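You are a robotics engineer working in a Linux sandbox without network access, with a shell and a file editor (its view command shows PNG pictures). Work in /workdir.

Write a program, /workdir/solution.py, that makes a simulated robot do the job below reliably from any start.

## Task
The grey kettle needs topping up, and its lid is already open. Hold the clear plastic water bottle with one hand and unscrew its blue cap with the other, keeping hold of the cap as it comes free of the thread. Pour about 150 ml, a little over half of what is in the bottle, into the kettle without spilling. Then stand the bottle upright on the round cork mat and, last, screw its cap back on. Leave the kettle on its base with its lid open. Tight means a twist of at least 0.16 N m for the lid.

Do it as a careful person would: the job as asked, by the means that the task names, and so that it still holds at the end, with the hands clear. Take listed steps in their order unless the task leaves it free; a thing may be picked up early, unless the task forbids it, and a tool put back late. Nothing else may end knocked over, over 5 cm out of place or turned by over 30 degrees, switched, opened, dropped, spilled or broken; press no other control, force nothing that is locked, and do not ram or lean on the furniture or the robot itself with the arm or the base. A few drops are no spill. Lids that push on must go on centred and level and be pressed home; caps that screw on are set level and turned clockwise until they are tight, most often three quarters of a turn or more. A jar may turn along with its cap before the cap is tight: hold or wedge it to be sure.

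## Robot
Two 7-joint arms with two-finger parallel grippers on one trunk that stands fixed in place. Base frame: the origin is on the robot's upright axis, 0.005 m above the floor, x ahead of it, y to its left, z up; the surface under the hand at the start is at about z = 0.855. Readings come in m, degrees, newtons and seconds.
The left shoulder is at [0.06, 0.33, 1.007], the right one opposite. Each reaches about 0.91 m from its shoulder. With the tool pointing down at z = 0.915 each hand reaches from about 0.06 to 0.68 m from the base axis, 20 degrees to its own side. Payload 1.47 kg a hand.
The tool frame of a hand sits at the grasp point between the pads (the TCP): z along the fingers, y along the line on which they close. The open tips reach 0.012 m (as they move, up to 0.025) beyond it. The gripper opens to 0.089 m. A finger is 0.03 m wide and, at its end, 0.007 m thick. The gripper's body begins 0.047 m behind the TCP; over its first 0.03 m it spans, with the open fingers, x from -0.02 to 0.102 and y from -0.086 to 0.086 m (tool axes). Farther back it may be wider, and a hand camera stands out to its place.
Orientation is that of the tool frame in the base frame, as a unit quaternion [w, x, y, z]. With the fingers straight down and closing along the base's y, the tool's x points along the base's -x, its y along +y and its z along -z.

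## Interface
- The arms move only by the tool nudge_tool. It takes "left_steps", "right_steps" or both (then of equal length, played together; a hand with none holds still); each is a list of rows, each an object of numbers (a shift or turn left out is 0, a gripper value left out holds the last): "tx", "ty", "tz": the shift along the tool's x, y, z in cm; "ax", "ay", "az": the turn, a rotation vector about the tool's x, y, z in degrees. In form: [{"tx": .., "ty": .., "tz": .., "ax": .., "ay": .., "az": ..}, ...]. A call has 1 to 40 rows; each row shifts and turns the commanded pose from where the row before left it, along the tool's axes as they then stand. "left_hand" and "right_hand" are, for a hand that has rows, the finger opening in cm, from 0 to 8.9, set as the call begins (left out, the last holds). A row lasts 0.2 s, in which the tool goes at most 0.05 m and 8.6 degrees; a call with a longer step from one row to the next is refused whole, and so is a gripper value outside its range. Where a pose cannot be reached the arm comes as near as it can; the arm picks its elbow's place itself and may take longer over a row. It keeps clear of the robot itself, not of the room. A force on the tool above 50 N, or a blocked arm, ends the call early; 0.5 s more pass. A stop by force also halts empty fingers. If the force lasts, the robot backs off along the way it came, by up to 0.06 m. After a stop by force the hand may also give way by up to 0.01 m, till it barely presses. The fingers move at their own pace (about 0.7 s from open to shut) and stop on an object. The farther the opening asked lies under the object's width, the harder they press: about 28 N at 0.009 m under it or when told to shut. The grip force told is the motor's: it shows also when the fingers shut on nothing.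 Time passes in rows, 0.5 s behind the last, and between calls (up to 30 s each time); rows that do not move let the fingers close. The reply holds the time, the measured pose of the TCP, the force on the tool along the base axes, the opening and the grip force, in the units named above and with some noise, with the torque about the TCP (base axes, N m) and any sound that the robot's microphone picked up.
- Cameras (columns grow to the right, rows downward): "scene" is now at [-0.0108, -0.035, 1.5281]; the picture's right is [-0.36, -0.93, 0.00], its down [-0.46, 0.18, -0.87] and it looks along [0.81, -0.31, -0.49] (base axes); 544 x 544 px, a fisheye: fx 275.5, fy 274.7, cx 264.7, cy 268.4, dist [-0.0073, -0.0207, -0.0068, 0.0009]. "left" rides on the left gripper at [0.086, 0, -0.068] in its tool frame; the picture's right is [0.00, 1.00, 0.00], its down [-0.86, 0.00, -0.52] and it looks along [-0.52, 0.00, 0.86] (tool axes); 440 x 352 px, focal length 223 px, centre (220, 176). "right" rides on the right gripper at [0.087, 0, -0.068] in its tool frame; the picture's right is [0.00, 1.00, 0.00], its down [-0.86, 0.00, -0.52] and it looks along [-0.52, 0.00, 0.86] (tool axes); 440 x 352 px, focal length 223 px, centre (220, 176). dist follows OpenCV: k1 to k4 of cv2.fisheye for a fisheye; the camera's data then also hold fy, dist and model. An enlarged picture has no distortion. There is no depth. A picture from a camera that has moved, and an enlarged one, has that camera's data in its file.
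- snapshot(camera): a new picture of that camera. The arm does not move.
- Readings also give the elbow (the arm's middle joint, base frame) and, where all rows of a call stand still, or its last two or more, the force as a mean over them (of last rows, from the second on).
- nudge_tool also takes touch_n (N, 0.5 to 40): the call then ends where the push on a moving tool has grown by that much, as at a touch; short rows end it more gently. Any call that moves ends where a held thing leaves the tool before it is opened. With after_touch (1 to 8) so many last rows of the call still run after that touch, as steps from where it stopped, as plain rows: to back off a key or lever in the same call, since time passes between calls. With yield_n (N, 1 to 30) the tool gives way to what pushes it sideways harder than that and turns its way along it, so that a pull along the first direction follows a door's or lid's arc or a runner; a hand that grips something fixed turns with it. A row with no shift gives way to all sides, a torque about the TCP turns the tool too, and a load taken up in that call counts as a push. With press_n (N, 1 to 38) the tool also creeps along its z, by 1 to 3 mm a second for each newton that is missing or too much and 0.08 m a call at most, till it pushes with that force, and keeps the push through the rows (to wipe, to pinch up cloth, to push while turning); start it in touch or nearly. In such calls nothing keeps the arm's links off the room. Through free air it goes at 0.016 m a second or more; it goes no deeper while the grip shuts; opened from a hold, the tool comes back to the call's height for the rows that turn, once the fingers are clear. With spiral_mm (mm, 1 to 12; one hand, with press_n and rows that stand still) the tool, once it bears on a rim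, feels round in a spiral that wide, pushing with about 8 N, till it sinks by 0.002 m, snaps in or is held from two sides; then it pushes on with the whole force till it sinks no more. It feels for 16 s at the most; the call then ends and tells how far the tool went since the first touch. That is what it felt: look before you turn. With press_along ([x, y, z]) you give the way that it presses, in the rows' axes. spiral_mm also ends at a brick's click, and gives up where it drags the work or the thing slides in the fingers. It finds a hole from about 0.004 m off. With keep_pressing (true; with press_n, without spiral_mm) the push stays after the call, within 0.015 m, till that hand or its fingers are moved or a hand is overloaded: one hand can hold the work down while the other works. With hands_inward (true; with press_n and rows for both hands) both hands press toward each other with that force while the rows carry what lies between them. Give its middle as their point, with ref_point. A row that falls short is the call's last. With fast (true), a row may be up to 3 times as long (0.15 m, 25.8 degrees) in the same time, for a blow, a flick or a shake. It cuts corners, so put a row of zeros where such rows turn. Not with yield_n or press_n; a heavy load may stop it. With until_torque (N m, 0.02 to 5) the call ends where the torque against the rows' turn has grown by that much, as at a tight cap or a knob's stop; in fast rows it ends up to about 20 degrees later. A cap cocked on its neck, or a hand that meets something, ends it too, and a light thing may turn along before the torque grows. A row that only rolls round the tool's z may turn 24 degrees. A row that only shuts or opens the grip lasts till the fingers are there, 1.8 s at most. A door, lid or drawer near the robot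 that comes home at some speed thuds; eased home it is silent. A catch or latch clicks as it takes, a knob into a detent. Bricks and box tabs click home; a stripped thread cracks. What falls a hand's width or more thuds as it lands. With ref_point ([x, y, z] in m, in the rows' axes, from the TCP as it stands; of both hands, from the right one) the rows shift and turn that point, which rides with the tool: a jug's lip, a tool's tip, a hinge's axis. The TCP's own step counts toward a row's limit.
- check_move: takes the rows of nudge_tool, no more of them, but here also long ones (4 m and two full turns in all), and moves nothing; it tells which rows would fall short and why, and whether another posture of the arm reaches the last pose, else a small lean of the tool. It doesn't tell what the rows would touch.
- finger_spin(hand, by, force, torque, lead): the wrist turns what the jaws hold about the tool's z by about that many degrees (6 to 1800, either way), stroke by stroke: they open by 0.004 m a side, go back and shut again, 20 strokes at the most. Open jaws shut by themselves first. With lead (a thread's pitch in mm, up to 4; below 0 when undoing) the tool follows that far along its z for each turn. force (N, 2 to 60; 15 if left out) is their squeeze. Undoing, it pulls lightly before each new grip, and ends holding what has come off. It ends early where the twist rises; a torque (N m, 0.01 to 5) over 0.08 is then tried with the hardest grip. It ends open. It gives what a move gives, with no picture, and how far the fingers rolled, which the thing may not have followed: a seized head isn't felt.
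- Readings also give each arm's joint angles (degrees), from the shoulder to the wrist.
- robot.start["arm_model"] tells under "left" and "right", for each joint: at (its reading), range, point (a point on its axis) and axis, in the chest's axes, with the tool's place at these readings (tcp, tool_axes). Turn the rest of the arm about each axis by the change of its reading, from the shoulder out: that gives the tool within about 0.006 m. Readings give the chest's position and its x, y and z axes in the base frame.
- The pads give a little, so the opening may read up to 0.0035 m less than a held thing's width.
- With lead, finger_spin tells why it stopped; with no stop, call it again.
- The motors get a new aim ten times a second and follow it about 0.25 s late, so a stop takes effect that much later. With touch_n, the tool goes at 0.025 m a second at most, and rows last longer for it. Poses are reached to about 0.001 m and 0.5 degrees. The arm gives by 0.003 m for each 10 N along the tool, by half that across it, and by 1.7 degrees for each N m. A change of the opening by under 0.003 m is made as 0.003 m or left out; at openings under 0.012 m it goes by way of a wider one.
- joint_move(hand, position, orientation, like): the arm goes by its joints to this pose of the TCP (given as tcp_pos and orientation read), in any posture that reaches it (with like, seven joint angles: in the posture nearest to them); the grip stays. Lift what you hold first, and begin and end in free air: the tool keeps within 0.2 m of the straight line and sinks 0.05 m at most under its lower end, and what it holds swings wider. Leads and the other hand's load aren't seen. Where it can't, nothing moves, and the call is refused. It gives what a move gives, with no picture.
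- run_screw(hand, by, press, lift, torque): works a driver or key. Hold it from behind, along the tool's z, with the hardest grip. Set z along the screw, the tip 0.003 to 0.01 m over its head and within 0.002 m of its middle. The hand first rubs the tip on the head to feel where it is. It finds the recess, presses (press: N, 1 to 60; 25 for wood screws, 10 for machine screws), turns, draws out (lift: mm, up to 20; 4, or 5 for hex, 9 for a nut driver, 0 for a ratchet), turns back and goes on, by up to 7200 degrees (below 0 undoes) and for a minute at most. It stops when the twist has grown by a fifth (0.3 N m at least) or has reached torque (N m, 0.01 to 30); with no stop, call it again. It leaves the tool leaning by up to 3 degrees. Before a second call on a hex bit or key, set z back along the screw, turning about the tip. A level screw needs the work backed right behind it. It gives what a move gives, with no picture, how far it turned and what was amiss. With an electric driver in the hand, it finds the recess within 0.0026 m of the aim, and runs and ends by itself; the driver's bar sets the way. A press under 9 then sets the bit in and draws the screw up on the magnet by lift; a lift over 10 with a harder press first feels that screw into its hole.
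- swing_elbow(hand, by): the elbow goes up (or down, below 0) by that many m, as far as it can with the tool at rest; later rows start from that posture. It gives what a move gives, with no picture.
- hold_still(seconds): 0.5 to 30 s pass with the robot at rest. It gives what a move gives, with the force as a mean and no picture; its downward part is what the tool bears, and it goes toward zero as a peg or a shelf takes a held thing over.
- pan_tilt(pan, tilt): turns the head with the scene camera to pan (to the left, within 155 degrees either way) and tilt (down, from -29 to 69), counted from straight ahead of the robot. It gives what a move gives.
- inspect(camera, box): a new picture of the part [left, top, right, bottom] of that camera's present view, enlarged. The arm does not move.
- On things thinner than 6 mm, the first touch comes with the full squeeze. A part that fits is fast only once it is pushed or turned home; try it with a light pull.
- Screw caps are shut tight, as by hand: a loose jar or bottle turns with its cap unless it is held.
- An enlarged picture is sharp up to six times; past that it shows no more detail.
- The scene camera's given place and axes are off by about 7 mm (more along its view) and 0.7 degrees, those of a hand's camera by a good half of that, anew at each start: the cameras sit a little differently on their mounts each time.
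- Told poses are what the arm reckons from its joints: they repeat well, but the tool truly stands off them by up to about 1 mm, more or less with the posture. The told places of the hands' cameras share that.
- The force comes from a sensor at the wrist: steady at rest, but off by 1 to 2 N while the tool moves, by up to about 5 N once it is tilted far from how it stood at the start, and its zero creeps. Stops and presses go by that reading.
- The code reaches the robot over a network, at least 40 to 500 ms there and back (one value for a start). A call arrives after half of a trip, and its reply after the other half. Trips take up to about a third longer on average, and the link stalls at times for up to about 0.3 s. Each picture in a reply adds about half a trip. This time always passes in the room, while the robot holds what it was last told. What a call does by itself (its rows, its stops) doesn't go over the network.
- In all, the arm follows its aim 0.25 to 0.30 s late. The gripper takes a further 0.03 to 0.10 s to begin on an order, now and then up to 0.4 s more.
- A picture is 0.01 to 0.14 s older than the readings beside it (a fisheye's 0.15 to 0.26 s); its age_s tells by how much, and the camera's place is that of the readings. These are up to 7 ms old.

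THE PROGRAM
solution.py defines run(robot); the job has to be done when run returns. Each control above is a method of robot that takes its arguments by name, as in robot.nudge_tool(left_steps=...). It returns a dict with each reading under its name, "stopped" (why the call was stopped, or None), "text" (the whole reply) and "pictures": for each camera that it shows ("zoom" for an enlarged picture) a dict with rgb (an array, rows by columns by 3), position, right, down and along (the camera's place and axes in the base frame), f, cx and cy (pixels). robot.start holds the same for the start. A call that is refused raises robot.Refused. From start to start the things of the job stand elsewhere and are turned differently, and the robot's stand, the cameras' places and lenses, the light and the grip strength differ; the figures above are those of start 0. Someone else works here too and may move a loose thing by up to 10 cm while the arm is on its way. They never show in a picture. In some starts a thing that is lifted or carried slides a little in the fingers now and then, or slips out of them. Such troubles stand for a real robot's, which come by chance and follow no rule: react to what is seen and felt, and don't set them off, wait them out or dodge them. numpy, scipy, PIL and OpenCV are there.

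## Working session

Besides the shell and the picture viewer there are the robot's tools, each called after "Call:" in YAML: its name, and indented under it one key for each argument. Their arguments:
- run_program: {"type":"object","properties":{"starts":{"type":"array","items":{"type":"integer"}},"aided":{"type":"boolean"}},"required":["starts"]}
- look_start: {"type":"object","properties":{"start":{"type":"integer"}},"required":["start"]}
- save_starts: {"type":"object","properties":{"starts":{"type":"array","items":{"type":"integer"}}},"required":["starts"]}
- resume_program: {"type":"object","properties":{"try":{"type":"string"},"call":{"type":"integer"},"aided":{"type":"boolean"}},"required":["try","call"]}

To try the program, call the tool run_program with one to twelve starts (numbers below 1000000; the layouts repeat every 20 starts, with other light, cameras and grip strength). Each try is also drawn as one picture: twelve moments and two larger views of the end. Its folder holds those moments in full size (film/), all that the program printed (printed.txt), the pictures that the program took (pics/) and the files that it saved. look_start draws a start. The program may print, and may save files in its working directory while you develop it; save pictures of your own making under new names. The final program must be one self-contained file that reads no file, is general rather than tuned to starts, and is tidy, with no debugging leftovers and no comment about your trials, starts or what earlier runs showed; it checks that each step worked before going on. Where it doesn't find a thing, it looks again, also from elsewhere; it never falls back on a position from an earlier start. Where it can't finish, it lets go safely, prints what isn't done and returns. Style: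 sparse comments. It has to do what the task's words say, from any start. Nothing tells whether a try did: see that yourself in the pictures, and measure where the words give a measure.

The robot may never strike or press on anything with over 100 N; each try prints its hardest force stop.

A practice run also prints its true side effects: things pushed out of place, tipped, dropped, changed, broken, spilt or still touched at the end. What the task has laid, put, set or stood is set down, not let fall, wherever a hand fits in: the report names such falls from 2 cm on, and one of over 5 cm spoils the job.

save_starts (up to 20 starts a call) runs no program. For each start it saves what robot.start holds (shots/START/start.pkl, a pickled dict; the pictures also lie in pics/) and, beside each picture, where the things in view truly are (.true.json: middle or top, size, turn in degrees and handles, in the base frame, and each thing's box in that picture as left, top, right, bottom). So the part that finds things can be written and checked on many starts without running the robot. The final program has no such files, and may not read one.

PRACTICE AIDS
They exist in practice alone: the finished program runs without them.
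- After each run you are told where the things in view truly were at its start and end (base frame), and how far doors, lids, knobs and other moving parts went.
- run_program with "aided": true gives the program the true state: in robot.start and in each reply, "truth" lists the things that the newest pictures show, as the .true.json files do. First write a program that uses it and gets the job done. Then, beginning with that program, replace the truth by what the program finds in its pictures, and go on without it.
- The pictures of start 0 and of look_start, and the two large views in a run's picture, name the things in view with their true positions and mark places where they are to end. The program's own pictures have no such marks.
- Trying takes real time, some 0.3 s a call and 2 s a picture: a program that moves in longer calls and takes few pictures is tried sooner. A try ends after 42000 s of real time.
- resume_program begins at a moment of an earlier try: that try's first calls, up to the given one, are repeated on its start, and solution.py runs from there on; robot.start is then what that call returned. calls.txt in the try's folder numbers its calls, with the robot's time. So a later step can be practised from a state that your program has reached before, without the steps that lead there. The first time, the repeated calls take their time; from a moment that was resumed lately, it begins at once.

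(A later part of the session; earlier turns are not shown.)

```bash
cd /workdir && cat src/a_vision.py
```

```text
"""Uncap the water bottle, pour 150 ml into the kettle, stand it on the mat and recap it.

The right hand holds the bottle from the side; the left hand works the cap from above.
Lengths are in metres and angles in degrees, in the base frame.
"""
from collections import namedtuple
from itertools import takewhile

import cv2
import numpy as np
from scipy.spatial.transform import Rotation

EX, EY, UP = np.eye(3)

COUNTER_GUESS = 0.86
BOTTLE_RADIUS = 0.035
CAP_TOP = 0.2535            # over the bottle's foot; "top" is this point, cap on or off
CAP_WIDTH, CAP_HEIGHT = 0.032, 0.013
CAP_PROFILE = [(0.0135, 0.0), (0.0151, -0.0008), (0.0158, -0.0026), (0.0158, -0.013)]
RING_PROFILE = [(0.0154, -0.0148), (0.0154, -0.0178)]
MAT_RADIUS, MAT_HEIGHT = 0.068, 0.012
KETTLE_RIM_RADIUS, KETTLE_HEIGHT = 0.058, 0.211
BEAKER_RADIUS, BEAKER_HEIGHT = 0.04, 0.12

WIDE_OPEN = 0.089
FINGER_WIDTH = 0.03
FINGER_REACH = 0.025        # of the shut tips beyond the TCP
HAND_BALLS = np.array([[0, 0.04, 0], [0, -0.04, 0], [0, 0.062, -0.05], [0, -0.062, -0.05], [0.08, 0, -0.07]])
GRIP_HEIGHT = 0.10          # of the right TCP over the bottle's foot
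CAP_DEPTH = 0.012           # of the cap's top beyond the left TCP
THREAD_PITCH = 0.0035
CARRY_HEIGHT = 0.038        # of the bottle's foot over the counter

DOSE_ML = 150.0
BRINK_TILT, LIKELY_ONSET, LAST_TILT = 82.0, 87.6, 104.0
ML_PER_DEGREE = 25.0        # that a further tilt lifts above the lip
WEIR = 0.029                # v ml above the lip run off at WEIR * v ** 1.5 ml a second
TILT_LEAD = 0.12            # seconds by which a new tilt takes effect before its move ends


class Failed(Exception):
    """A step could not be done."""


class Slipped(Failed):
    """What a hand held has fallen, or needs a new grip."""


# ---------------------------------------------------------------- geometry

def turn(axis, degrees):
    return Rotation.from_rotvec(np.radians(degrees) * axis).as_matrix()


def unit(v):
    return v / np.linalg.norm(v)


def heading(degrees):
    a = np.radians(degrees)
    return np.stack([np.cos(a), np.sin(a), np.zeros_like(a)], -1)


def bearing(v):
    return np.degrees(np.arctan2(v[..., 1], v[..., 0]))


def wrapped(degrees):
    return (degrees + 180) % 360 - 180


def flat_distance(a, b):
    return np.linalg.norm(a[..., :2] - b[..., :2], axis=-1)


def at_height(p, z):
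    return np.array([p[0], p[1], z])


def gap_to(posts, points):
    """How far points lie from the nearest of some upright cylinders, given as (top, radius)."""
    outs = [np.array([flat_distance(points, top) - radius, points[:, 2] - top[2]]) for top, radius in posts]
    return np.min([np.hypot(*np.maximum(out, 0)) + np.minimum(out.max(0), 0) for out in outs], 0)


def lathe(profile, axis=UP):
    """Points on a body of revolution, given as (radius, height) pairs."""
    circle = heading(np.arange(0.0, 360.0, 5.0))
    points = np.vstack([r * circle + h * UP for r, h in profile])
    return Rotation.align_vectors([axis], [UP])[0].apply(points)


def camera_axes(pic):
    return np.array([pic["right"], pic["down"], pic["along"]])


def project(pic, points):
    x, y, z = np.moveaxis((points - pic["position"]) @ camera_axes(pic).T, -1, 0)
    if pic.get("model") == "fisheye":
        r = np.hypot(x, y) + 1e-12
        t = np.arctan2(r, z)
        scale = t * np.polyval([*pic["dist"][::-1], 1.0], t * t) / r
    else:
        scale = 1.0 / np.maximum(z, 1e-3)
    return np.stack([pic["cx"] + pic["f"] * x * scale,
                     pic["cy"] + pic.get("fy", pic["f"]) * y * scale], -1)


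def on_plane(pic, pixel, point, normal=UP):
    """Where the ray through a pixel meets a plane."""
    v = (np.asarray(pixel, float) - [pic["cx"], pic["cy"]]) / [pic["f"], pic.get("fy", pic["f"])]
    if pic.get("model") == "fisheye":
        v = cv2.fisheye.undistortPoints(v.reshape(1, 1, 2), np.eye(3), np.array(pic["dist"])).ravel()
    ray = np.append(v, 1.0) @ camera_axes(pic)
    return pic["position"] + ray * ((point - pic["position"]) @ normal) / (ray @ normal)


def pixels_per_metre(pic, point):
    return float(pic["f"] / np.linalg.norm(point - pic["position"]))


def on_counter(p):
    return 0.18 < p[0] < 0.85 and -0.5 < p[1] < 0.62


# ------------------------------------------------------------------ vision

OUTWARD = heading(np.arange(0.0, 360.0, 7.5))[:, :2]


def channels(pic):
    return cv2.split(softened(pic["rgb"], 0.7))


def blue_mask(pic, ignored=None):
    """The blue pixels, except those on an ignored convex shape."""
    r, g, b = channels(pic)
    mask = ((b - g > 0.2 * b + 5) & (b - r > 0.05 * b + 5)).astype(np.uint8)
    if ignored is not None:
        cv2.fillConvexPoly(mask, cv2.convexHull(project(pic, ignored).astype(np.int32)), 0)
    return mask


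def cork_mask(pic):
    r, g, b = channels(pic)
    return (r - b > 0.27 * r + 6) & (g - b > 0.33 * (r - b)) & (g - b < 0.95 * (r - b)) & (r > 45)


def blobs(mask, least, bridge=1):
    """Pixel lists of a mask's patches, largest first; gaps under `bridge` pixels are spanned."""
    joined = cv2.dilate(mask.astype(np.uint8), np.ones((bridge, bridge), np.uint8))
    labels = cv2.connectedComponents(joined)[1] * mask
    counts = np.bincount(labels.ravel())
    order = [k for k in np.argsort(-counts) if k and counts[k] >= least]
    return [np.argwhere(labels == k)[:, ::-1] for k in order[:25]]


def softened(image, blur):
    return cv2.GaussianBlur(image.astype(np.float32), (0, 0), blur)


def pick(image, pixels):
    u, v = np.moveaxis(pixels - 0.5, -1, 0).astype(np.float32)
    return cv2.remap(image, u, v, cv2.INTER_LINEAR, borderMode=cv2.BORDER_REPLICATE)


def sample(image, pic, points):
    return pick(image, project(pic, points))


def best_place(score, near, span, z):
    """Coarse-to-fine search of a level plane; returns the best place and its score."""
    for step in (span / 55, span / 400):
        ticks = np.arange(-span, span, step)
        grid = np.stack(np.meshgrid(near[0] + ticks, near[1] + ticks, [z]), -1).reshape(-1, 1, 3)
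        scores = np.where(grid[:, 0, 0] > 0.22, score(grid), -9.0)
        near, span = grid[scores.argmax(), 0], 1.5 * step
    return near, scores.max()


def match_outline(pic, mask, shape, centre, normals):
    """Shift and scale a convex shape's outline onto the mask's edge; returns its place and score."""
    swell = round(0.0005 * pixels_per_metre(pic, centre))
    mask = cv2.distanceTransform(1 - mask, cv2.DIST_L2, 5) <= swell
    for span, growth, blur in ((0.012, 0.16, 0.0008), (0.0016, 0.06, 0.0004), (0.0004, 0.015, 0.0003)):
        scale = pic["f"] / ((centre - pic["position"]) @ pic["along"])
        middle, pixels = project(pic, centre), project(pic, centre + shape)
        outline = pixels[(pixels @ normals.T).argmax(0)] - middle
        ticks = np.linspace(-span, span, 25) * scale
        grid = np.stack(np.meshgrid(ticks, ticks, 1 + np.linspace(-growth, growth, 9)), -1).reshape(-1, 1, 3)
        edge = middle + grid[..., :2] + grid[..., 2:] * outline + swell * normals
        image, across = softened(mask, blur * scale), 1.5 * blur * scale * normals
        scores = (pick(image, edge - across) - pick(image, edge + across)).mean(1)
        *shift, size = grid[scores.argmax(), 0]
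        centre = pic["position"] + (on_plane(pic, middle + shift, centre, pic["along"]) - pic["position"]) / size
    return centre, scores.max()


def fit_patch(pic, mask, shape, guess, least, normals=OUTWARD):
    """The best match of a shape to the mask's patches of at least that many square millimetres."""
    mm = 0.001 * pixels_per_metre(pic, guess)
    found = [match_outline(pic, mask, shape, on_plane(pic, patch.mean(0), guess, pic["along"]), normals)
             for patch in blobs(mask, least * mm * mm, int(mm) + 1)[:8]]
    return max(found, key=lambda f: f[1], default=(None, 0.0))


def fit_top(pic, guess, capped, plane=UP, axis=UP, hidden=None):
    """The bottle's top in a close view, by its cap or by the blue ring that stays on its neck.

    It is taken to lie on the plane through the guess with the normal `plane`; without
    one, its size tells the range. `hidden` is a convex shape in front of it.
    """
    shape = lathe(CAP_PROFILE + RING_PROFILE if capped else RING_PROFILE, axis)
    middle, mask, normals = shape.mean(0), blue_mask(pic, hidden), OUTWARD
    if hidden is not None or not capped:
        near_side = project(pic, guess + 0.01 * np.cross(axis, np.cross(axis, pic["along"]))) - project(pic, guess)
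        normals = normals[normals @ unit(near_side) > -0.1]
    centre, score = fit_patch(pic, mask, shape - middle, guess + middle, 300 if capped else 25, normals)
    note('fit_top', None if centre is None else centre - middle, score)  #DEV
    if score < 0.5:
        return None
    return (centre if plane is None else on_plane(pic, project(pic, centre), guess + middle, plane)) - middle


def fit_cap(pic, guess):
    """Where the loose cap lies on the ground of the guess, and its axis.

    The axis points up if the closed end does, down if the hollow shows and is level for a cap on its side.
    """
    mask, drum = blue_mask(pic), [(0.0156, -0.006), (0.0156, 0.006)]
    centre, score, axis = max(((*fit_patch(pic, mask, lathe(drum, axis), guess + 0.01 * UP, 250), axis)
                               for axis in (UP, *heading(np.arange(0.0, 180.0, 10.0)))), key=lambda f: f[1])
    note('fit_cap', centre, score, axis)  #DEV
    if score < 0.55:
        return None, None
    middle = 0.5 * (CAP_HEIGHT if axis[2] else CAP_WIDTH) * UP
    place = on_plane(pic, project(pic, centre), guess + middle) - middle
    rim, within = (sample(np.log(channels(pic)[2] + 10), pic, place + lathe([(r, CAP_HEIGHT)])[None])
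                   for r in (0.0145, 0.012))
    note('rim', np.median(rim - within))  #DEV
    return place, -axis if np.median(rim - within) > 0.08 else axis


def wears_cap(pic, top):
    """Whether a solid blue patch, not just the thin ring, lies at the bottle's top."""
    depth = cv2.distanceTransform(blue_mask(pic), cv2.DIST_L2, 5) / pixels_per_metre(pic, top)
    note('wears_cap', sample(depth, pic, top + lathe([(0.004, -0.005), (0.011, -0.005)])[None]).max())  #DEV
    return sample(depth, pic, top + lathe([(0.004, -0.005), (0.011, -0.005)])[None]).max() > 0.006


def find_blue(pic, z, over_label, ignored=None):
    """Places at height z of blue patches as wide as the cap, the likeliest first."""
    mask = blue_mask(pic, ignored)
    blue, found = np.argwhere(mask)[:, ::-1], []
    for patch in blobs(mask, 4):
        place = at_height(on_plane(pic, patch.mean(0), (z - 0.01 if over_label else z + 0.01) * UP), z)
        width = CAP_WIDTH * pixels_per_metre(pic, place)
        label = np.linalg.norm(blue - project(pic, place - 0.15 * UP), axis=1) < 1.5 * width
        wrong_width = abs(np.log((np.ptp(patch, axis=0).max() + 1) / width))
        if on_counter(place):
            found.append((wrong_width + (over_label and label.sum() < 8), place))
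    return [place for _, place in sorted(found, key=lambda f: f[0])]


def find_mat(pic, z):
    """The middle of the mat's upper face, which lies at height z."""
    cork = softened(cork_mask(pic), 1.5)
    circle = heading(np.arange(0.0, 360.0, 10.0))

    def score(grid):
        inner, edge, outer = (sample(cork, pic, grid + (MAT_RADIUS + d) * circle - 0.003 * UP).mean(1)
                              for d in (-0.025, -0.007, 0.007))
        return np.minimum(inner, edge) - outer

    place, value = best_place(score, (0.5, 0.15), 0.45, z)
    note("find_mat", place, value)  #DEV
    return place if value > 0.3 else None


def shade_and_tint(pic, blur):
    rgb = softened(pic["rgb"], blur)
    return np.log(rgb.mean(2) + 10), np.ptp(rgb, axis=2) / (rgb.max(2) + 10)


def find_kettle(pic, z, near=None):
    """The middle of the kettle's rim: a dark opening on a plain grey body with a black foot.

    Near a known place the opening is enough, as the arm may hide the rest.
    """
    shade, tint = shade_and_tint(pic, max(0.6, pic["f"] / 900))
    circle = heading(np.arange(0.0, 360.0, 12.0))

    def wall(image, grid, radius, drop):
        front = heading(bearing(pic["position"] - grid) + np.arange(-66.0, 67.0, 12.0))
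        return sample(image, pic, grid + radius * front - drop * UP)

    def opening(grid):
        rings = np.array([sample(shade, pic, grid + (KETTLE_RIM_RADIUS + d) * circle)
                          for d in np.arange(-0.009, 0.005, 0.0026)])
        hole = np.median(sample(shade, pic, grid + 0.035 * circle[::3]), axis=1, keepdims=True)
        edges = np.tanh(2 * (rings[3:] - rings[:-3]))
        return ((edges.mean(2) + np.percentile(edges, 25, axis=2)).max(0)
                + np.tanh(2 * (wall(shade, grid, 0.061, 0.03) - hole)).mean(1))

    def whole(grid):
        foot = np.tanh(2 * (wall(shade, grid, 0.072, 0.165) - wall(shade, grid, 0.078, 0.195))).mean(1)
        mottle = np.abs(np.diff(wall(shade, grid, 0.061, 0.03))).mean(1)
        return opening(grid) + foot - 3 * mottle - 2 * np.median(wall(tint, grid, 0.061, 0.03), axis=1)

    place, value = best_place(whole, (0.55, -0.1), 0.36, z) if near is None else best_place(opening, near, 0.14, z)
    note("find_kettle", place, value)  #DEV
    needed = 1.85 if near is None else 1.6 if flat_distance(place, near) < 0.04 else 2.2
    return place if value > needed else None


def find_beaker(pic, z):
    """The top of the white beaker: a plain bright cylinder with darker surroundings."""
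    shade, tint = shade_and_tint(pic, 0.6)
    drops = np.linspace(0.02, 0.1, 6)[:, None] * UP

    def score(grid):
        toward = bearing(pic["position"] - grid)
        walls = [grid + 0.036 * heading(toward + a) - drops for a in (-45, 0, 45)]
        wall = [sample(shade, pic, w) for w in walls]
        beside = [sample(shade, pic, grid + 0.055 * heading(toward + a) - drops) for a in (-80, 80)]
        below = sample(shade, pic, grid + 0.052 * heading(toward + np.linspace(-50, 50, 6)) - BEAKER_HEIGHT * UP)
        edges = [np.tanh(2 * (w - o)).mean(1) for w, o in zip(wall, (beside[0], below, beside[1]))]
        return (np.min(edges, 0) + np.mean(edges, 0) - 3 * np.mean([w.std(1) for w in wall], 0)
                - 2 * sample(tint, pic, walls[1]).mean(1))

    place, value = best_place(score, (0.6, 0.15), 0.36, z)
    note("find_beaker", place, value)  #DEV
    return place if value > 0.7 else None
```

```bash
cd /workdir && cat src/b_arms.py
```

```text
# ------------------------------------------------------------------- poses

Pose = namedtuple("Pose", "p R")


def level(yaw, roll=0.0):
    """Tool axes with the fingers along `yaw` and, unless rolled, the camera on top."""
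    z = heading(yaw)
    return np.column_stack([UP, np.cross(z, UP), z]) @ turn(UP, roll)


def overhead(yaw, lean=0.0):
    """Tool axes with the fingers down and the camera toward `yaw`; the fingers lean that way."""
    x = heading(yaw)
    return np.column_stack([x, np.cross(x, UP), -UP]) @ turn(EY, lean)


def pinching(place, yaw, lean):
    """The pose that pinches a low thing on the ground; leaning far, it uses the pads' lower corners."""
    R = overhead(yaw, lean)
    corner = R @ [-0.5 * FINGER_WIDTH, 0, FINGER_REACH]
    return Pose(at_height(place - (corner if lean > 30 else CAP_DEPTH * R[:, 2]), place[2] - corner[2]), R)


def shifted(pose, up=0.0, back=0.0):
    return Pose(pose.p + up * UP - back * pose.R[:, 2], pose.R)


def route(*stops, step=0.035, swing=8.0):
    """Evenly spaced poses along straight lines through the stops, without the first."""
    poses = []
    for a, b in zip(stops, stops[1:]):
        spin = Rotation.from_matrix(a.R.T @ b.R).as_rotvec()
        count = np.ceil(max(np.linalg.norm(b.p - a.p) / step, np.degrees(np.linalg.norm(spin)) / swing, 1))
        poses += [Pose(a.p + s * (b.p - a.p), a.R @ Rotation.from_rotvec(s * spin).as_matrix())
                  for s in np.arange(1, count + 1) / count]
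    return poses


# -------------------------------------------------------------------- arms

class Link:
    """Passes calls to the robot and keeps its newest readings."""

    def __init__(self, robot):
        self.robot = robot
        self.readings = dict(robot.start)

    def call(self, control, **arguments):
        try:
            reply = getattr(self.robot, control)(**arguments)
        except self.robot.Refused as refusal:
            raise Failed(f"the robot refused: {refusal}") from refusal
        self.readings.update(reply)
        return reply

    @property
    def time(self):
        return self.readings["time_s"]


class Arm:
    """One arm: its readings, its moves and a model that predicts its posture."""

    def __init__(self, link, name):
        self.link, self.name = link, name
        model = link.readings["arm_model"][name]
        chest = np.array(link.readings["chest position"])
        self.home, self.limits = np.array(model["at"]), np.array(model["range"]).T
        self.points = np.vstack([model["point"], model["tcp"]]) + chest
        self.axes = np.array(model["axis"]) / np.linalg.norm(model["axis"], axis=1, keepdims=True)
        self.home_axes = Rotation.from_matrix(np.transpose(model["tool_axes"])).as_matrix()
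        self.shoulder = self.points[0]
        self.aim = self.first_pose = self.pose
        self.first_picture = link.readings["pictures"][name]

    def read(self, what):
        return np.array(self.link.readings[f"{self.name}_{what}"], float)

    @property
    def pose(self):
        return Pose(self.read("tcp_pos"), Rotation.from_quat(np.roll(self.read("orientation"), -1)).as_matrix())

    def camera(self):
        """The hand camera's data for the present pose."""
        pic, R = self.first_picture, self.pose.R @ self.first_pose.R.T
        return {**pic, **{axis: R @ pic[axis] for axis in ("right", "down", "along")},
                "position": self.pose.p + R @ (pic["position"] - self.first_pose.p)}

    def placed(self, points):
        """Points given in the tool's frame, in the base frame."""
        return self.pose.p + points @ self.pose.R.T

    def chain(self, angles):
        """The joints' points followed by the TCP, the joints' axes and the tool's axes."""
        turns = Rotation.from_rotvec(self.axes * np.radians(angles - self.home)[:, None]).as_matrix()
        R, points, axes = np.eye(3), [self.shoulder], []
        for joint, axis, link in zip(turns, self.axes, np.diff(self.points, axis=0)):
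            R = R @ joint
            axes.append(R @ axis)
            points.append(points[-1] + R @ link)
        return np.array(points), np.array(axes), R @ self.home_axes

    def solve(self, pose, angles, rounds=12):
        """The joint angles for a pose that lie nearest to the given ones, and the miss."""
        for _ in range(rounds):
            points, axes, R = self.chain(angles)
            miss = np.r_[pose.p - points[-1], 0.3 * Rotation.from_matrix(pose.R @ R.T).as_rotvec()]
            if np.linalg.norm(miss) < 1e-4:
                break
            J = np.hstack([np.cross(axes, points[-1] - points[:-1]), 0.3 * axes]).T
            step = np.degrees(J.T @ np.linalg.solve(J @ J.T + 1e-4 * np.eye(6), miss))
            angles = angles + step / max(1.0, np.abs(step).max() / 15)
        return angles, np.linalg.norm(miss)

    def margins(self, poses, clearance):
        """Yields how easily the arm takes each pose in turn: below 0 it can't, 1 is ample."""
        angles = self.read("joint angles")
        for pose in poses:
            before = angles
            angles, miss = self.solve(pose, angles)
            points = self.chain(angles)[0]
            centres = np.vstack([np.linspace(points[3], points[5], 6), np.linspace(points[6], pose.p, 4)[:2],
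                                 points[6] - 0.097 * pose.R[:, 2], pose.p + HAND_BALLS @ pose.R.T])
            radii = np.r_[np.full(9, 0.05), np.full(len(HAND_BALLS), 0.025)]
            yield min((np.min([angles - self.limits[0], self.limits[1] - angles]) - 4) / 16,
                      (clearance(centres) - radii).min() / 0.04,
                      (35 - np.abs(angles - before).max()) / 15, 1.1 - miss / 0.001, 1.0)

    def best(self, options, clearance):
        """Of (poses, cost, label) options, the label of the safest."""
        winner, record = None, -0.3
        for poses, cost, label in sorted(options, key=lambda option: option[1]):
            margins = list(takewhile(lambda m: m - cost > record, self.margins(poses, clearance)))
            if len(margins) == len(poses):
                winner, record = label, min(margins) - cost
        if winner is None:
            raise Failed(f"the {self.name} arm has no safe way")
        self.record = record  #DEV
        return winner

    def follow(self, poses, opening=None, **options):
        """Move through the poses; returns why the move stopped early, or None."""
        if opening is not None:
            options[f"{self.name}_hand"] = 100 * opening
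        rows = []
        for a, b in zip([self.aim, *poses], poses):
            values = np.r_[100 * (b.p - a.p) @ a.R, Rotation.from_matrix(a.R.T @ b.R).as_rotvec(degrees=True)]
            rows.append(dict(zip(("tx", "ty", "tz", "ax", "ay", "az"), values.round(6).tolist())))
        for first in range(0, len(rows), 40):
            options[f"{self.name}_steps"] = rows[first:first + 40]
            stopped = self.link.call("nudge_tool", **options)["stopped"]
            if stopped:
                self.aim = self.pose
                return stopped
        self.aim = poses[-1]
        return None

    def travel(self, poses, opening=None):
        """Move through free air and make sure that the hand arrived."""
        stopped = self.follow(poses, opening)
        if stopped and "left the tool" in stopped:
            raise Slipped(f"the {self.name} hand lost what it held")
        if stopped or np.linalg.norm(self.pose.p - poses[-1].p) > 0.012:
            raise Failed(f"the {self.name} hand did not arrive: {stopped or 'out of reach'}")

    def move(self, *stops, opening=None, **pace):
        self.travel(route(self.aim, *stops, **pace), opening)

    def rise_to(self, z):
        if self.aim.p[2] < z:
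            self.move(Pose(at_height(self.aim.p, z), self.aim.R), step=0.025)

    def feel(self, up, force, step=0.002):
        """Move straight up or down till something resists; tells whether anything did."""
        start = self.aim
        stopped = self.follow(route(start, shifted(start, up), step=step), touch_n=force)
        self.aim = shifted(start, self.aim.p[2] - start.p[2])
        return bool(stopped)

    def trim(self):
        """Take out what the hand stands off its aim."""
        goal, self.aim = self.aim, Pose(self.pose.p, self.aim.R)
        if np.linalg.norm(goal.p - self.aim.p) > 0.0008:
            self.follow([goal])
        self.aim = goal

    def swing_to(self, pose, posture):
        """Go to a pose by the joints, ending in about the given posture."""
        angles = self.solve(pose, np.array(posture, float), rounds=80)[0]
        self.link.call("joint_move", hand=self.name, position=pose.p.tolist(), like=angles.tolist(),
                       orientation=np.roll(Rotation.from_matrix(pose.R).as_quat(), 1).tolist())
        self.aim = pose
        if np.linalg.norm(self.pose.p - pose.p) > 0.012:
            self.aim = self.pose
            raise Failed(f"the {self.name} hand did not get out of the way")

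    def grip(self, opening):
        self.follow([self.aim], opening)

    def holds(self, width):
        return -0.006 < self.read("opening") - width < 0.003 and self.read("finger_force") > 8
```

```bash
cd /workdir && sed -n 1,380p src/c_job.py
```

```text
# ------------------------------------------------------------------- water

class Outflow:
    """What has left the tilted bottle, reckoned for each tilt at which it may have begun to run.

    That onset depends on the fill; the losses of weight seen at rest tell how likely each one is.
    """

    def __init__(self):
        self.time, self.tilt = 0.0, BRINK_TILT
        self.onsets = np.arange(BRINK_TILT, LAST_TILT, 0.05)
        self.poured = np.zeros_like(self.onsets)
        self.odds = np.ones_like(self.onsets)
        self.judge((self.onsets - LIKELY_ONSET) / 0.55)

    def judge(self, errors):
        self.odds *= (1 + errors ** 2 / 4) ** -2.5
        self.odds /= self.odds.sum()

    def heads(self):
        return ML_PER_DEGREE * (self.tilt - self.onsets) - self.poured

    @property
    def above_lip(self):
        return self.odds @ self.heads()

    @property
    def missing(self):
        return DOSE_ML - self.odds @ self.poured

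    def within(self, seconds):
        heads = np.maximum(self.heads(), 0.0)
        return heads - heads / (1 + 0.5 * WEIR * seconds * np.sqrt(heads)) ** 2

    def run_till(self, time, weighed_loss=None):
        losses = self.within(time - self.time)
        if weighed_loss is not None:
            self.judge((losses - weighed_loss) / np.sqrt(3.5 * (time - self.time)))
        self.poured, self.time = self.poured + losses, time


# --------------------------------------------------------------------- job

LEFT_REST = Pose(np.array([0.36, 0.43, 1.29]), overhead(18))
RIGHT_REST = Pose(np.array([0.33, -0.44, 1.29]), overhead(120))
HEAD_VIEWS = [(0, 45), (25, 50), (-25, 50), (0, 30)]
TOP_IN_HAND = (CAP_TOP - GRIP_HEIGHT) * EX
SHUT_FINGERS = lathe([(0.009, -0.03), (0.009, 0.01)])
HELD_CAP = lathe([(0.018, CAP_DEPTH - 0.003), (0.02, CAP_DEPTH + CAP_HEIGHT + 0.003)])
AROUND_HELD_CAP = lathe([(0.028, 0.0), (0.028, 0.035)])
AROUND_BOTTLE = lathe([(0.026, 0.0), (0.045, -0.11), (0.045, -0.19)])
SEATED_RISE = 0.0055        # a cap higher than this over its tight seat rests on the lip
TURNING_LEAN = 55.0         # from which the left hand can give a loose cap a quarter turn


class Job:
    def __init__(self, robot):
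        self.link = Link(robot)
        self.left, self.right = Arm(self.link, "left"), Arm(self.link, "right")
        self.counter = COUNTER_GUESS
        self.head_view, self.head_camera, self.head_error = None, None, np.zeros(3)
        self.top = self.kettle = self.mat = self.beaker = None
        self.top_in_hand, self.slid = TOP_IN_HAND, False
        self.capped, self.cap_mark, self.lean = True, None, 0.0

    # Looking

    def look(self, view=HEAD_VIEWS[0]):
        if view != self.head_view:
            self.link.call("pan_tilt", pan=view[0], tilt=view[1])
            self.head_view = view
        self.head_camera = self.link.call("snapshot", camera="scene")["pictures"]["scene"]
        return self.head

    @property
    def head(self):
        """The head's last picture, with its place corrected."""
        return {**self.head_camera, "position": self.head_camera["position"] + self.head_error}

    def close_up(self, point, radius, arm=None):
        """An enlarged picture around a point, from the arm's camera or else from the head."""
        camera = arm.camera() if arm else self.head
        size = np.array(camera["rgb"].shape[1::-1])
        half = np.clip(radius * pixels_per_metre(camera, point) / size[1], 1 / 12, 0.45) * size
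        middle = np.clip(project(camera, point), half, size - half)
        box = np.r_[middle - half, middle + half].astype(int).tolist()
        pic = self.link.call("inspect", camera=arm.name if arm else "scene", box=box)["pictures"]["zoom"]
        return pic if arm else {**pic, "position": pic["position"] + self.head_error}

    def views(self):
        for view in HEAD_VIEWS:
            yield self.look(view), None
        for twist in (140.0, -140.0):
            self.left.travel(self.cap_route(twist=twist, swing=20.0))
            yield self.link.call("snapshot", camera="left")["pictures"]["left"], self.left

    def search(self, name, guesses, confirm=None):
        """Try the guesses of one view after another till a closer look confirms one."""
        for pic, arm in self.views():
            for guess in guesses(pic)[:4]:
                place = confirm(guess, arm) if confirm and guess is not None else guess
                if place is not None:
                    return place
        raise Failed(f"the {name} was not found")

    def glance_at_top(self, guess, arm=None):
        return fit_top(self.close_up(guess, 0.08, arm), guess, self.capped)

    def find_bottle(self):
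        last = [] if self.top is None else [self.top]
        z = self.top[2] if last else self.counter + CAP_TOP
        return self.search("bottle", lambda pic: last + find_blue(pic, z, True), self.glance_at_top)

    def glance_at_kettle(self, guess, arm=None):
        return find_kettle(self.close_up(guess, 0.2, arm), self.counter + KETTLE_HEIGHT, guess)

    def find_kettle(self):
        z = self.counter + KETTLE_HEIGHT
        return self.search("kettle", lambda pic: [find_kettle(pic, z)], self.glance_at_kettle)

    def find_mat(self):
        return self.search("mat", lambda pic: [find_mat(pic, self.counter + MAT_HEIGHT)])

    def survey(self):
        self.left.swing_to(LEFT_REST, [-10, -20, 0, 85, 0, 115, 0])
        self.right.swing_to(RIGHT_REST, [-20, -20, 0, 85, 0, 115, -140])
        self.kettle, self.mat = self.find_kettle(), self.find_mat()
        self.beaker = find_beaker(self.head, self.counter + BEAKER_HEIGHT)

    def sight(self, arm, ways, guess, fit):
        """Locate a thing with the hand turned in several ways, which cancels its camera's offset."""
        places, rows = [], []
        for poses in ways:
            arm.travel(poses)
            place = fit(self.close_up(guess - 0.01 * UP, 0.045, arm))
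            if place is None or (places and np.linalg.norm(place - places[0]) > 0.025):
                return None
            places.append(place)
            rows.append(np.hstack([np.eye(3), arm.pose.R]))
        small_offset = np.hstack([np.zeros((3, 3)), 0.05 * np.eye(3)])
        found = np.linalg.lstsq(np.vstack([*rows, small_offset]), np.r_[np.ravel(places), 0, 0, 0], rcond=None)[0]
        note("sight", arm.name, found[:3], "bias", found[3:], "res", np.abs(np.vstack(rows) @ found - np.ravel(places)).max())  #DEV
        return found[:3]

    # Keeping clear

    def posts(self):
        """The things in the way as upright cylinders (top, radius); the kettle's spout is on its left."""
        rim = self.kettle
        posts = [(rim, 0.068), (rim - 0.12 * UP, 0.08), (rim + 0.055 * EY, 0.025), (rim - 0.1 * EY, 0.04),
                 (rim - 0.053 * EY + 0.115 * UP, 0.05), (rim + [-0.09, -0.06, -0.15], 0.03)]
        return posts if self.beaker is None else posts + [(self.beaker, BEAKER_RADIUS)]

    def clearance(self, points):
        return np.minimum(points[:, 2] - self.counter, gap_to(self.posts(), points))

    def room_beside_bottle(self, points):
        return gap_to(self.posts() + [(self.top, 0.03), (self.top - 0.06 * UP, BOTTLE_RADIUS + 0.012)], points)

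    def ground(self, place):
        return self.counter + MAT_HEIGHT * (flat_distance(place, self.mat) < MAT_RADIUS)

    def on_mat_edge(self, place, radius):
        return -radius < flat_distance(place, self.mat) - MAT_RADIUS < radius + 0.012

    def park_left(self):
        self.left.rise_to(self.top[2] + 0.05)
        self.left.travel(self.cap_route(LEFT_REST.p, 0.0))

    def withdraw_right(self):
        right = self.right
        right.grip(WIDE_OPEN)
        rise = self.counter + CAP_TOP + 0.08 - right.aim.p[2]
        right.move(shifted(right.aim, 0.0, 0.02), shifted(right.aim, rise, 0.05), step=0.025)

    # Taking the bottle

    def grip_yaws(self, place):
        """Directions from which the right hand might hold a bottle there, with their costs."""
        outward = bearing(place - self.right.shoulder)
        return [(outward + a, abs(a - 24) / 200) for a in range(0, 73, 6)]

    def take_bottle(self):
        for _ in range(5):
            if self.reach_bottle() and self.grip_bottle():
                return
            self.withdraw_right()
        raise Failed("the bottle could not be gripped")

    def grip_bottle(self):
        self.right.grip(2 * BOTTLE_RADIUS - 0.014)
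        self.top_in_hand, self.slid = TOP_IN_HAND, False
        return self.right.holds(2 * BOTTLE_RADIUS)

    def reach_bottle(self):
        """Bring the open right hand round the bottle; false if it is not where it was seen."""
        right, seen = self.right, self.find_bottle()

        def approach(top, yaw):
            grip = Pose(top - (CAP_TOP - GRIP_HEIGHT) * UP, level(yaw))
            return [shifted(grip, 0.11, 0.04), shifted(grip, 0.0, 0.02), grip]

        def option(yaw, cost, swing):
            views = [Pose(seen + R @ [0.085, 0, -0.05], R)
                     for R in (level(yaw + swing), level(yaw + swing - 15, 30), level(yaw + swing - 28))]
            above = shifted(views[0], max(0.0, right.aim.p[2] - views[0].p[2]))
            ways = [route(right.aim, above, views[0]), route(*views[:2]), route(*views[1:])]
            return sum(ways, []) + route(views[2], *approach(seen, yaw)), cost, (yaw, ways)

        options = [option(yaw, cost, swing) for yaw, cost in self.grip_yaws(seen) for swing in (24, 12, 0)]
        yaw, ways = right.best(options, self.clearance)
        note("plan grip", yaw, right.record)  #DEV
        top = self.sight(right, ways, seen, lambda pic: fit_top(pic, seen, self.capped, None if self.capped else UP))
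        if top is None:
            return False
        beside, low, grip = approach(top, yaw)
        for stops in ([beside], [low, grip]):
            right.move(*stops, step=0.025)
            again = self.glance_at_top(seen)
            if again is None or flat_distance(again, seen) > 0.004:
                return False
        self.top, self.counter = top, self.counter + top[2] - CAP_TOP - self.ground(top)
        self.head_error += top - on_plane(self.head, project(self.head, seen), top)
        return True

    # Carrying it

    def check_hold(self):
        """Look where the bottle's top is in the right hand's frame, and note whether it has slid."""
        pose, guess = self.right.pose, self.right.placed(self.top_in_hand)
        axis = unit(guess - pose.p)
        for radius in (0.07, 0.16):
            pic = self.close_up(guess - 0.02 * axis, radius)
            top = fit_top(pic, guess, False, pose.R[:, 1], axis, self.left.placed(AROUND_HELD_CAP))
            if top is not None:
                seen = (top - pose.p) @ pose.R
                self.slid = np.linalg.norm(seen - TOP_IN_HAND) > 0.013
                self.top_in_hand = seen if self.slid else TOP_IN_HAND
                note("hold", seen - TOP_IN_HAND, "SLID" if self.slid else "")  #DEV
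                return seen
        raise Failed("the bottle's neck is not where the hand should hold it")

    def holding(self, place, yaw):
        """The right hand's pose that carries the bottle over a place."""
        z = self.counter + CARRY_HEIGHT + CAP_TOP - np.linalg.norm(self.top_in_hand)
        return Pose(at_height(place, z), level(yaw))

    def carry_route(self, goal):
        """Poses that take the upright bottle up and to a goal, round whatever stands between."""
        start = self.right.aim
        raised = Pose(at_height(start.p, goal.p[2]), start.R)
        poses = route(raised, goal, step=0.02, swing=6.0)
        for top, radius in self.posts():
            room = min(radius + 0.095, flat_distance(goal.p, top), flat_distance(start.p, top))
            poses = [Pose(p + max(0.0, room - flat_distance(p, top)) * heading(bearing(p - top)), R) for p, R in poses]
        return route(start, raised, *poses, step=0.03)

    def carry(self, has_moved, plan):
        """Take the bottle leg by leg to a goal, which is looked at anew before and after each leg."""
        there = False
        for _ in range(20):
            if not has_moved(there) and there:
                return
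            there = self.carry_on(plan())
        raise Failed("the bottle did not get to its place")

    def carry_on(self, goal):
        """Take the bottle one leg toward a goal, with a fresh grip if it slides; true once it is there."""
        right = self.right
        rise = goal.p[2] - right.aim.p[2]
        poses = self.carry_route(goal)
        leg = route(right.aim, shifted(right.aim, rise), step=0.01) if rise > 0.008 else poses[:max(10, len(poses) - 8)]
        stopped = right.follow(leg)
        if not right.holds(2 * BOTTLE_RADIUS):
            self.top = at_height(right.pose.p, self.ground(right.pose.p) + CAP_TOP)
            self.with_cap(self.park_left)
            self.withdraw_right()
            self.take_bottle()
            return False
        self.check_hold()
        if stopped or (self.slid and not self.on_mat_edge(right.pose.p, 0.033)):
            self.set_down()
            return False
        return rise <= 0.008 and len(leg) == len(poses)

    def set_down(self):
        """Lower the bottle till it stands, right it if it leans, and take a fresh grip."""
        right = self.right
        ground = self.ground(right.pose.p)
        gap = right.pose.p[2] + np.linalg.norm(self.top_in_hand) - CAP_TOP - ground
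        if not right.feel(-max(gap, 0.0) - 0.025, 2.5, step=0.003):
            raise Failed("the bottle did not come to stand")
        for _ in range(5):
            askew = unit(self.check_hold())[2]
            if abs(askew) < 0.12:
                break
            over_foot = shifted(right.aim, back=(right.aim.p[2] - ground) * askew)
            right.follow(route(right.aim, over_foot, step=0.003), press_n=9.0, press_along=[-1, 0, 0])
            right.aim = Pose(right.pose.p, right.aim.R)
        right.grip(WIDE_OPEN)
        high, _, ahead = self.check_hold()
        note("set down", right.pose.p[2] - ground, ground + CAP_TOP - right.pose.p[2] - high)  #DEV
        self.head_error += np.clip(ground + CAP_TOP - right.pose.p[2] - high, -0.005, 0.005) * UP
        right.move(shifted(right.aim, ground + GRIP_HEIGHT - right.aim.p[2], -ahead * self.slid), step=0.015)
        right.trim()
        if not self.grip_bottle():
            raise Failed("the bottle got away")
        self.top = right.placed(TOP_IN_HAND)

    def mat_moved(self, _):
        before, self.mat = self.mat, self.find_mat()
        return flat_distance(before, self.mat) > 0.012

    def plan_standing(self):
        inward = heading(bearing(self.right.shoulder - self.mat))
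        goals = [(self.holding(self.mat + offset * inward, yaw), cost + 15 * offset)
                 for offset in (0.0, 0.01, 0.02) for yaw, cost in self.grip_yaws(self.mat)]
        return self.right.best([(self.carry_route(goal), cost, goal) for goal, cost in goals], self.clearance)

    def stand_on_mat(self):
        self.check_hold()
        self.carry(self.mat_moved, self.plan_standing)
        self.set_down()

    # Pouring

    def pouring_pose(self, yaw, tilt):
        R = level(yaw, tilt)
        upright = CARRY_HEIGHT + CAP_TOP - KETTLE_HEIGHT
        top = (self.kettle + np.interp(tilt, [0, 60], [0.175, 0.014]) * heading(yaw + 90)
               + np.interp(tilt, [0, 60, 85, 94], [upright, 0.077, 0.045, 0.04]) * UP)
        return Pose(top - R @ self.top_in_hand, R)

    def tilting(self, yaw, first, last, swing=6.0):
        return [self.pouring_pose(yaw, t) for t in np.linspace(first, last, int(abs(last - first) / swing) + 2)[1:]]

    def tip(self, tilt, swing):
        aim = self.right.aim
        now = np.degrees(np.arctan2(-aim.R[2, 1], aim.R[2, 0]))
        self.right.travel(route(aim, *self.tilting(bearing(aim.R[:, 2]), now, tilt, swing)))

    def kettle_moved(self, must_see):
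        before, seen = self.kettle, self.glance_at_kettle(self.kettle)
        if seen is not None or must_see:
            self.kettle = self.find_kettle() if seen is None else seen
        return flat_distance(before, self.kettle) > 0.015

    def plan_pour(self):
        goals = [(self.pouring_pose(yaw, 0), yaw) for yaw in range(36, 115, 6)]
        return self.right.best([(self.carry_route(goal) + self.tilting(yaw, 0, 100), abs(yaw - 60) / 200, goal)
                                for goal, yaw in goals], self.clearance)

    def pour(self):
        for _ in range(4):
            self.carry(self.kettle_moved, self.plan_pour)
            note("pour", self.kettle, bearing(self.right.aim.R[:, 2]), self.right.record)  #DEV
            try:
                self.tip(68.0, 6.0)
                self.tip(BRINK_TILT, 3.6)
                seen = self.check_hold()
                if np.linalg.norm(seen - TOP_IN_HAND) < 0.035:
                    self.top_in_hand = seen
                    return self.dose()
            finally:
                self.tip(0.0, 6.0)
        raise Failed("the bottle keeps sliding in the hand")

    def weigh(self):
        """The right hand's load in millilitres, up to an offset that each move changes."""
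        self.right.travel([self.right.aim])
        return -self.right.read("mean force")[2] / 0.00981

    def dose(self):
        """Tip the bottle in gentle steps, weighing it in between, till the dose has run out."""
        if DRY: return  #DEV
        flow = Outflow()
        while flow.tilt < LAST_TILT:
            tilt = flow.tilt + (min(flow.missing + 35, 115) - flow.above_lip) / ML_PER_DEGREE
```

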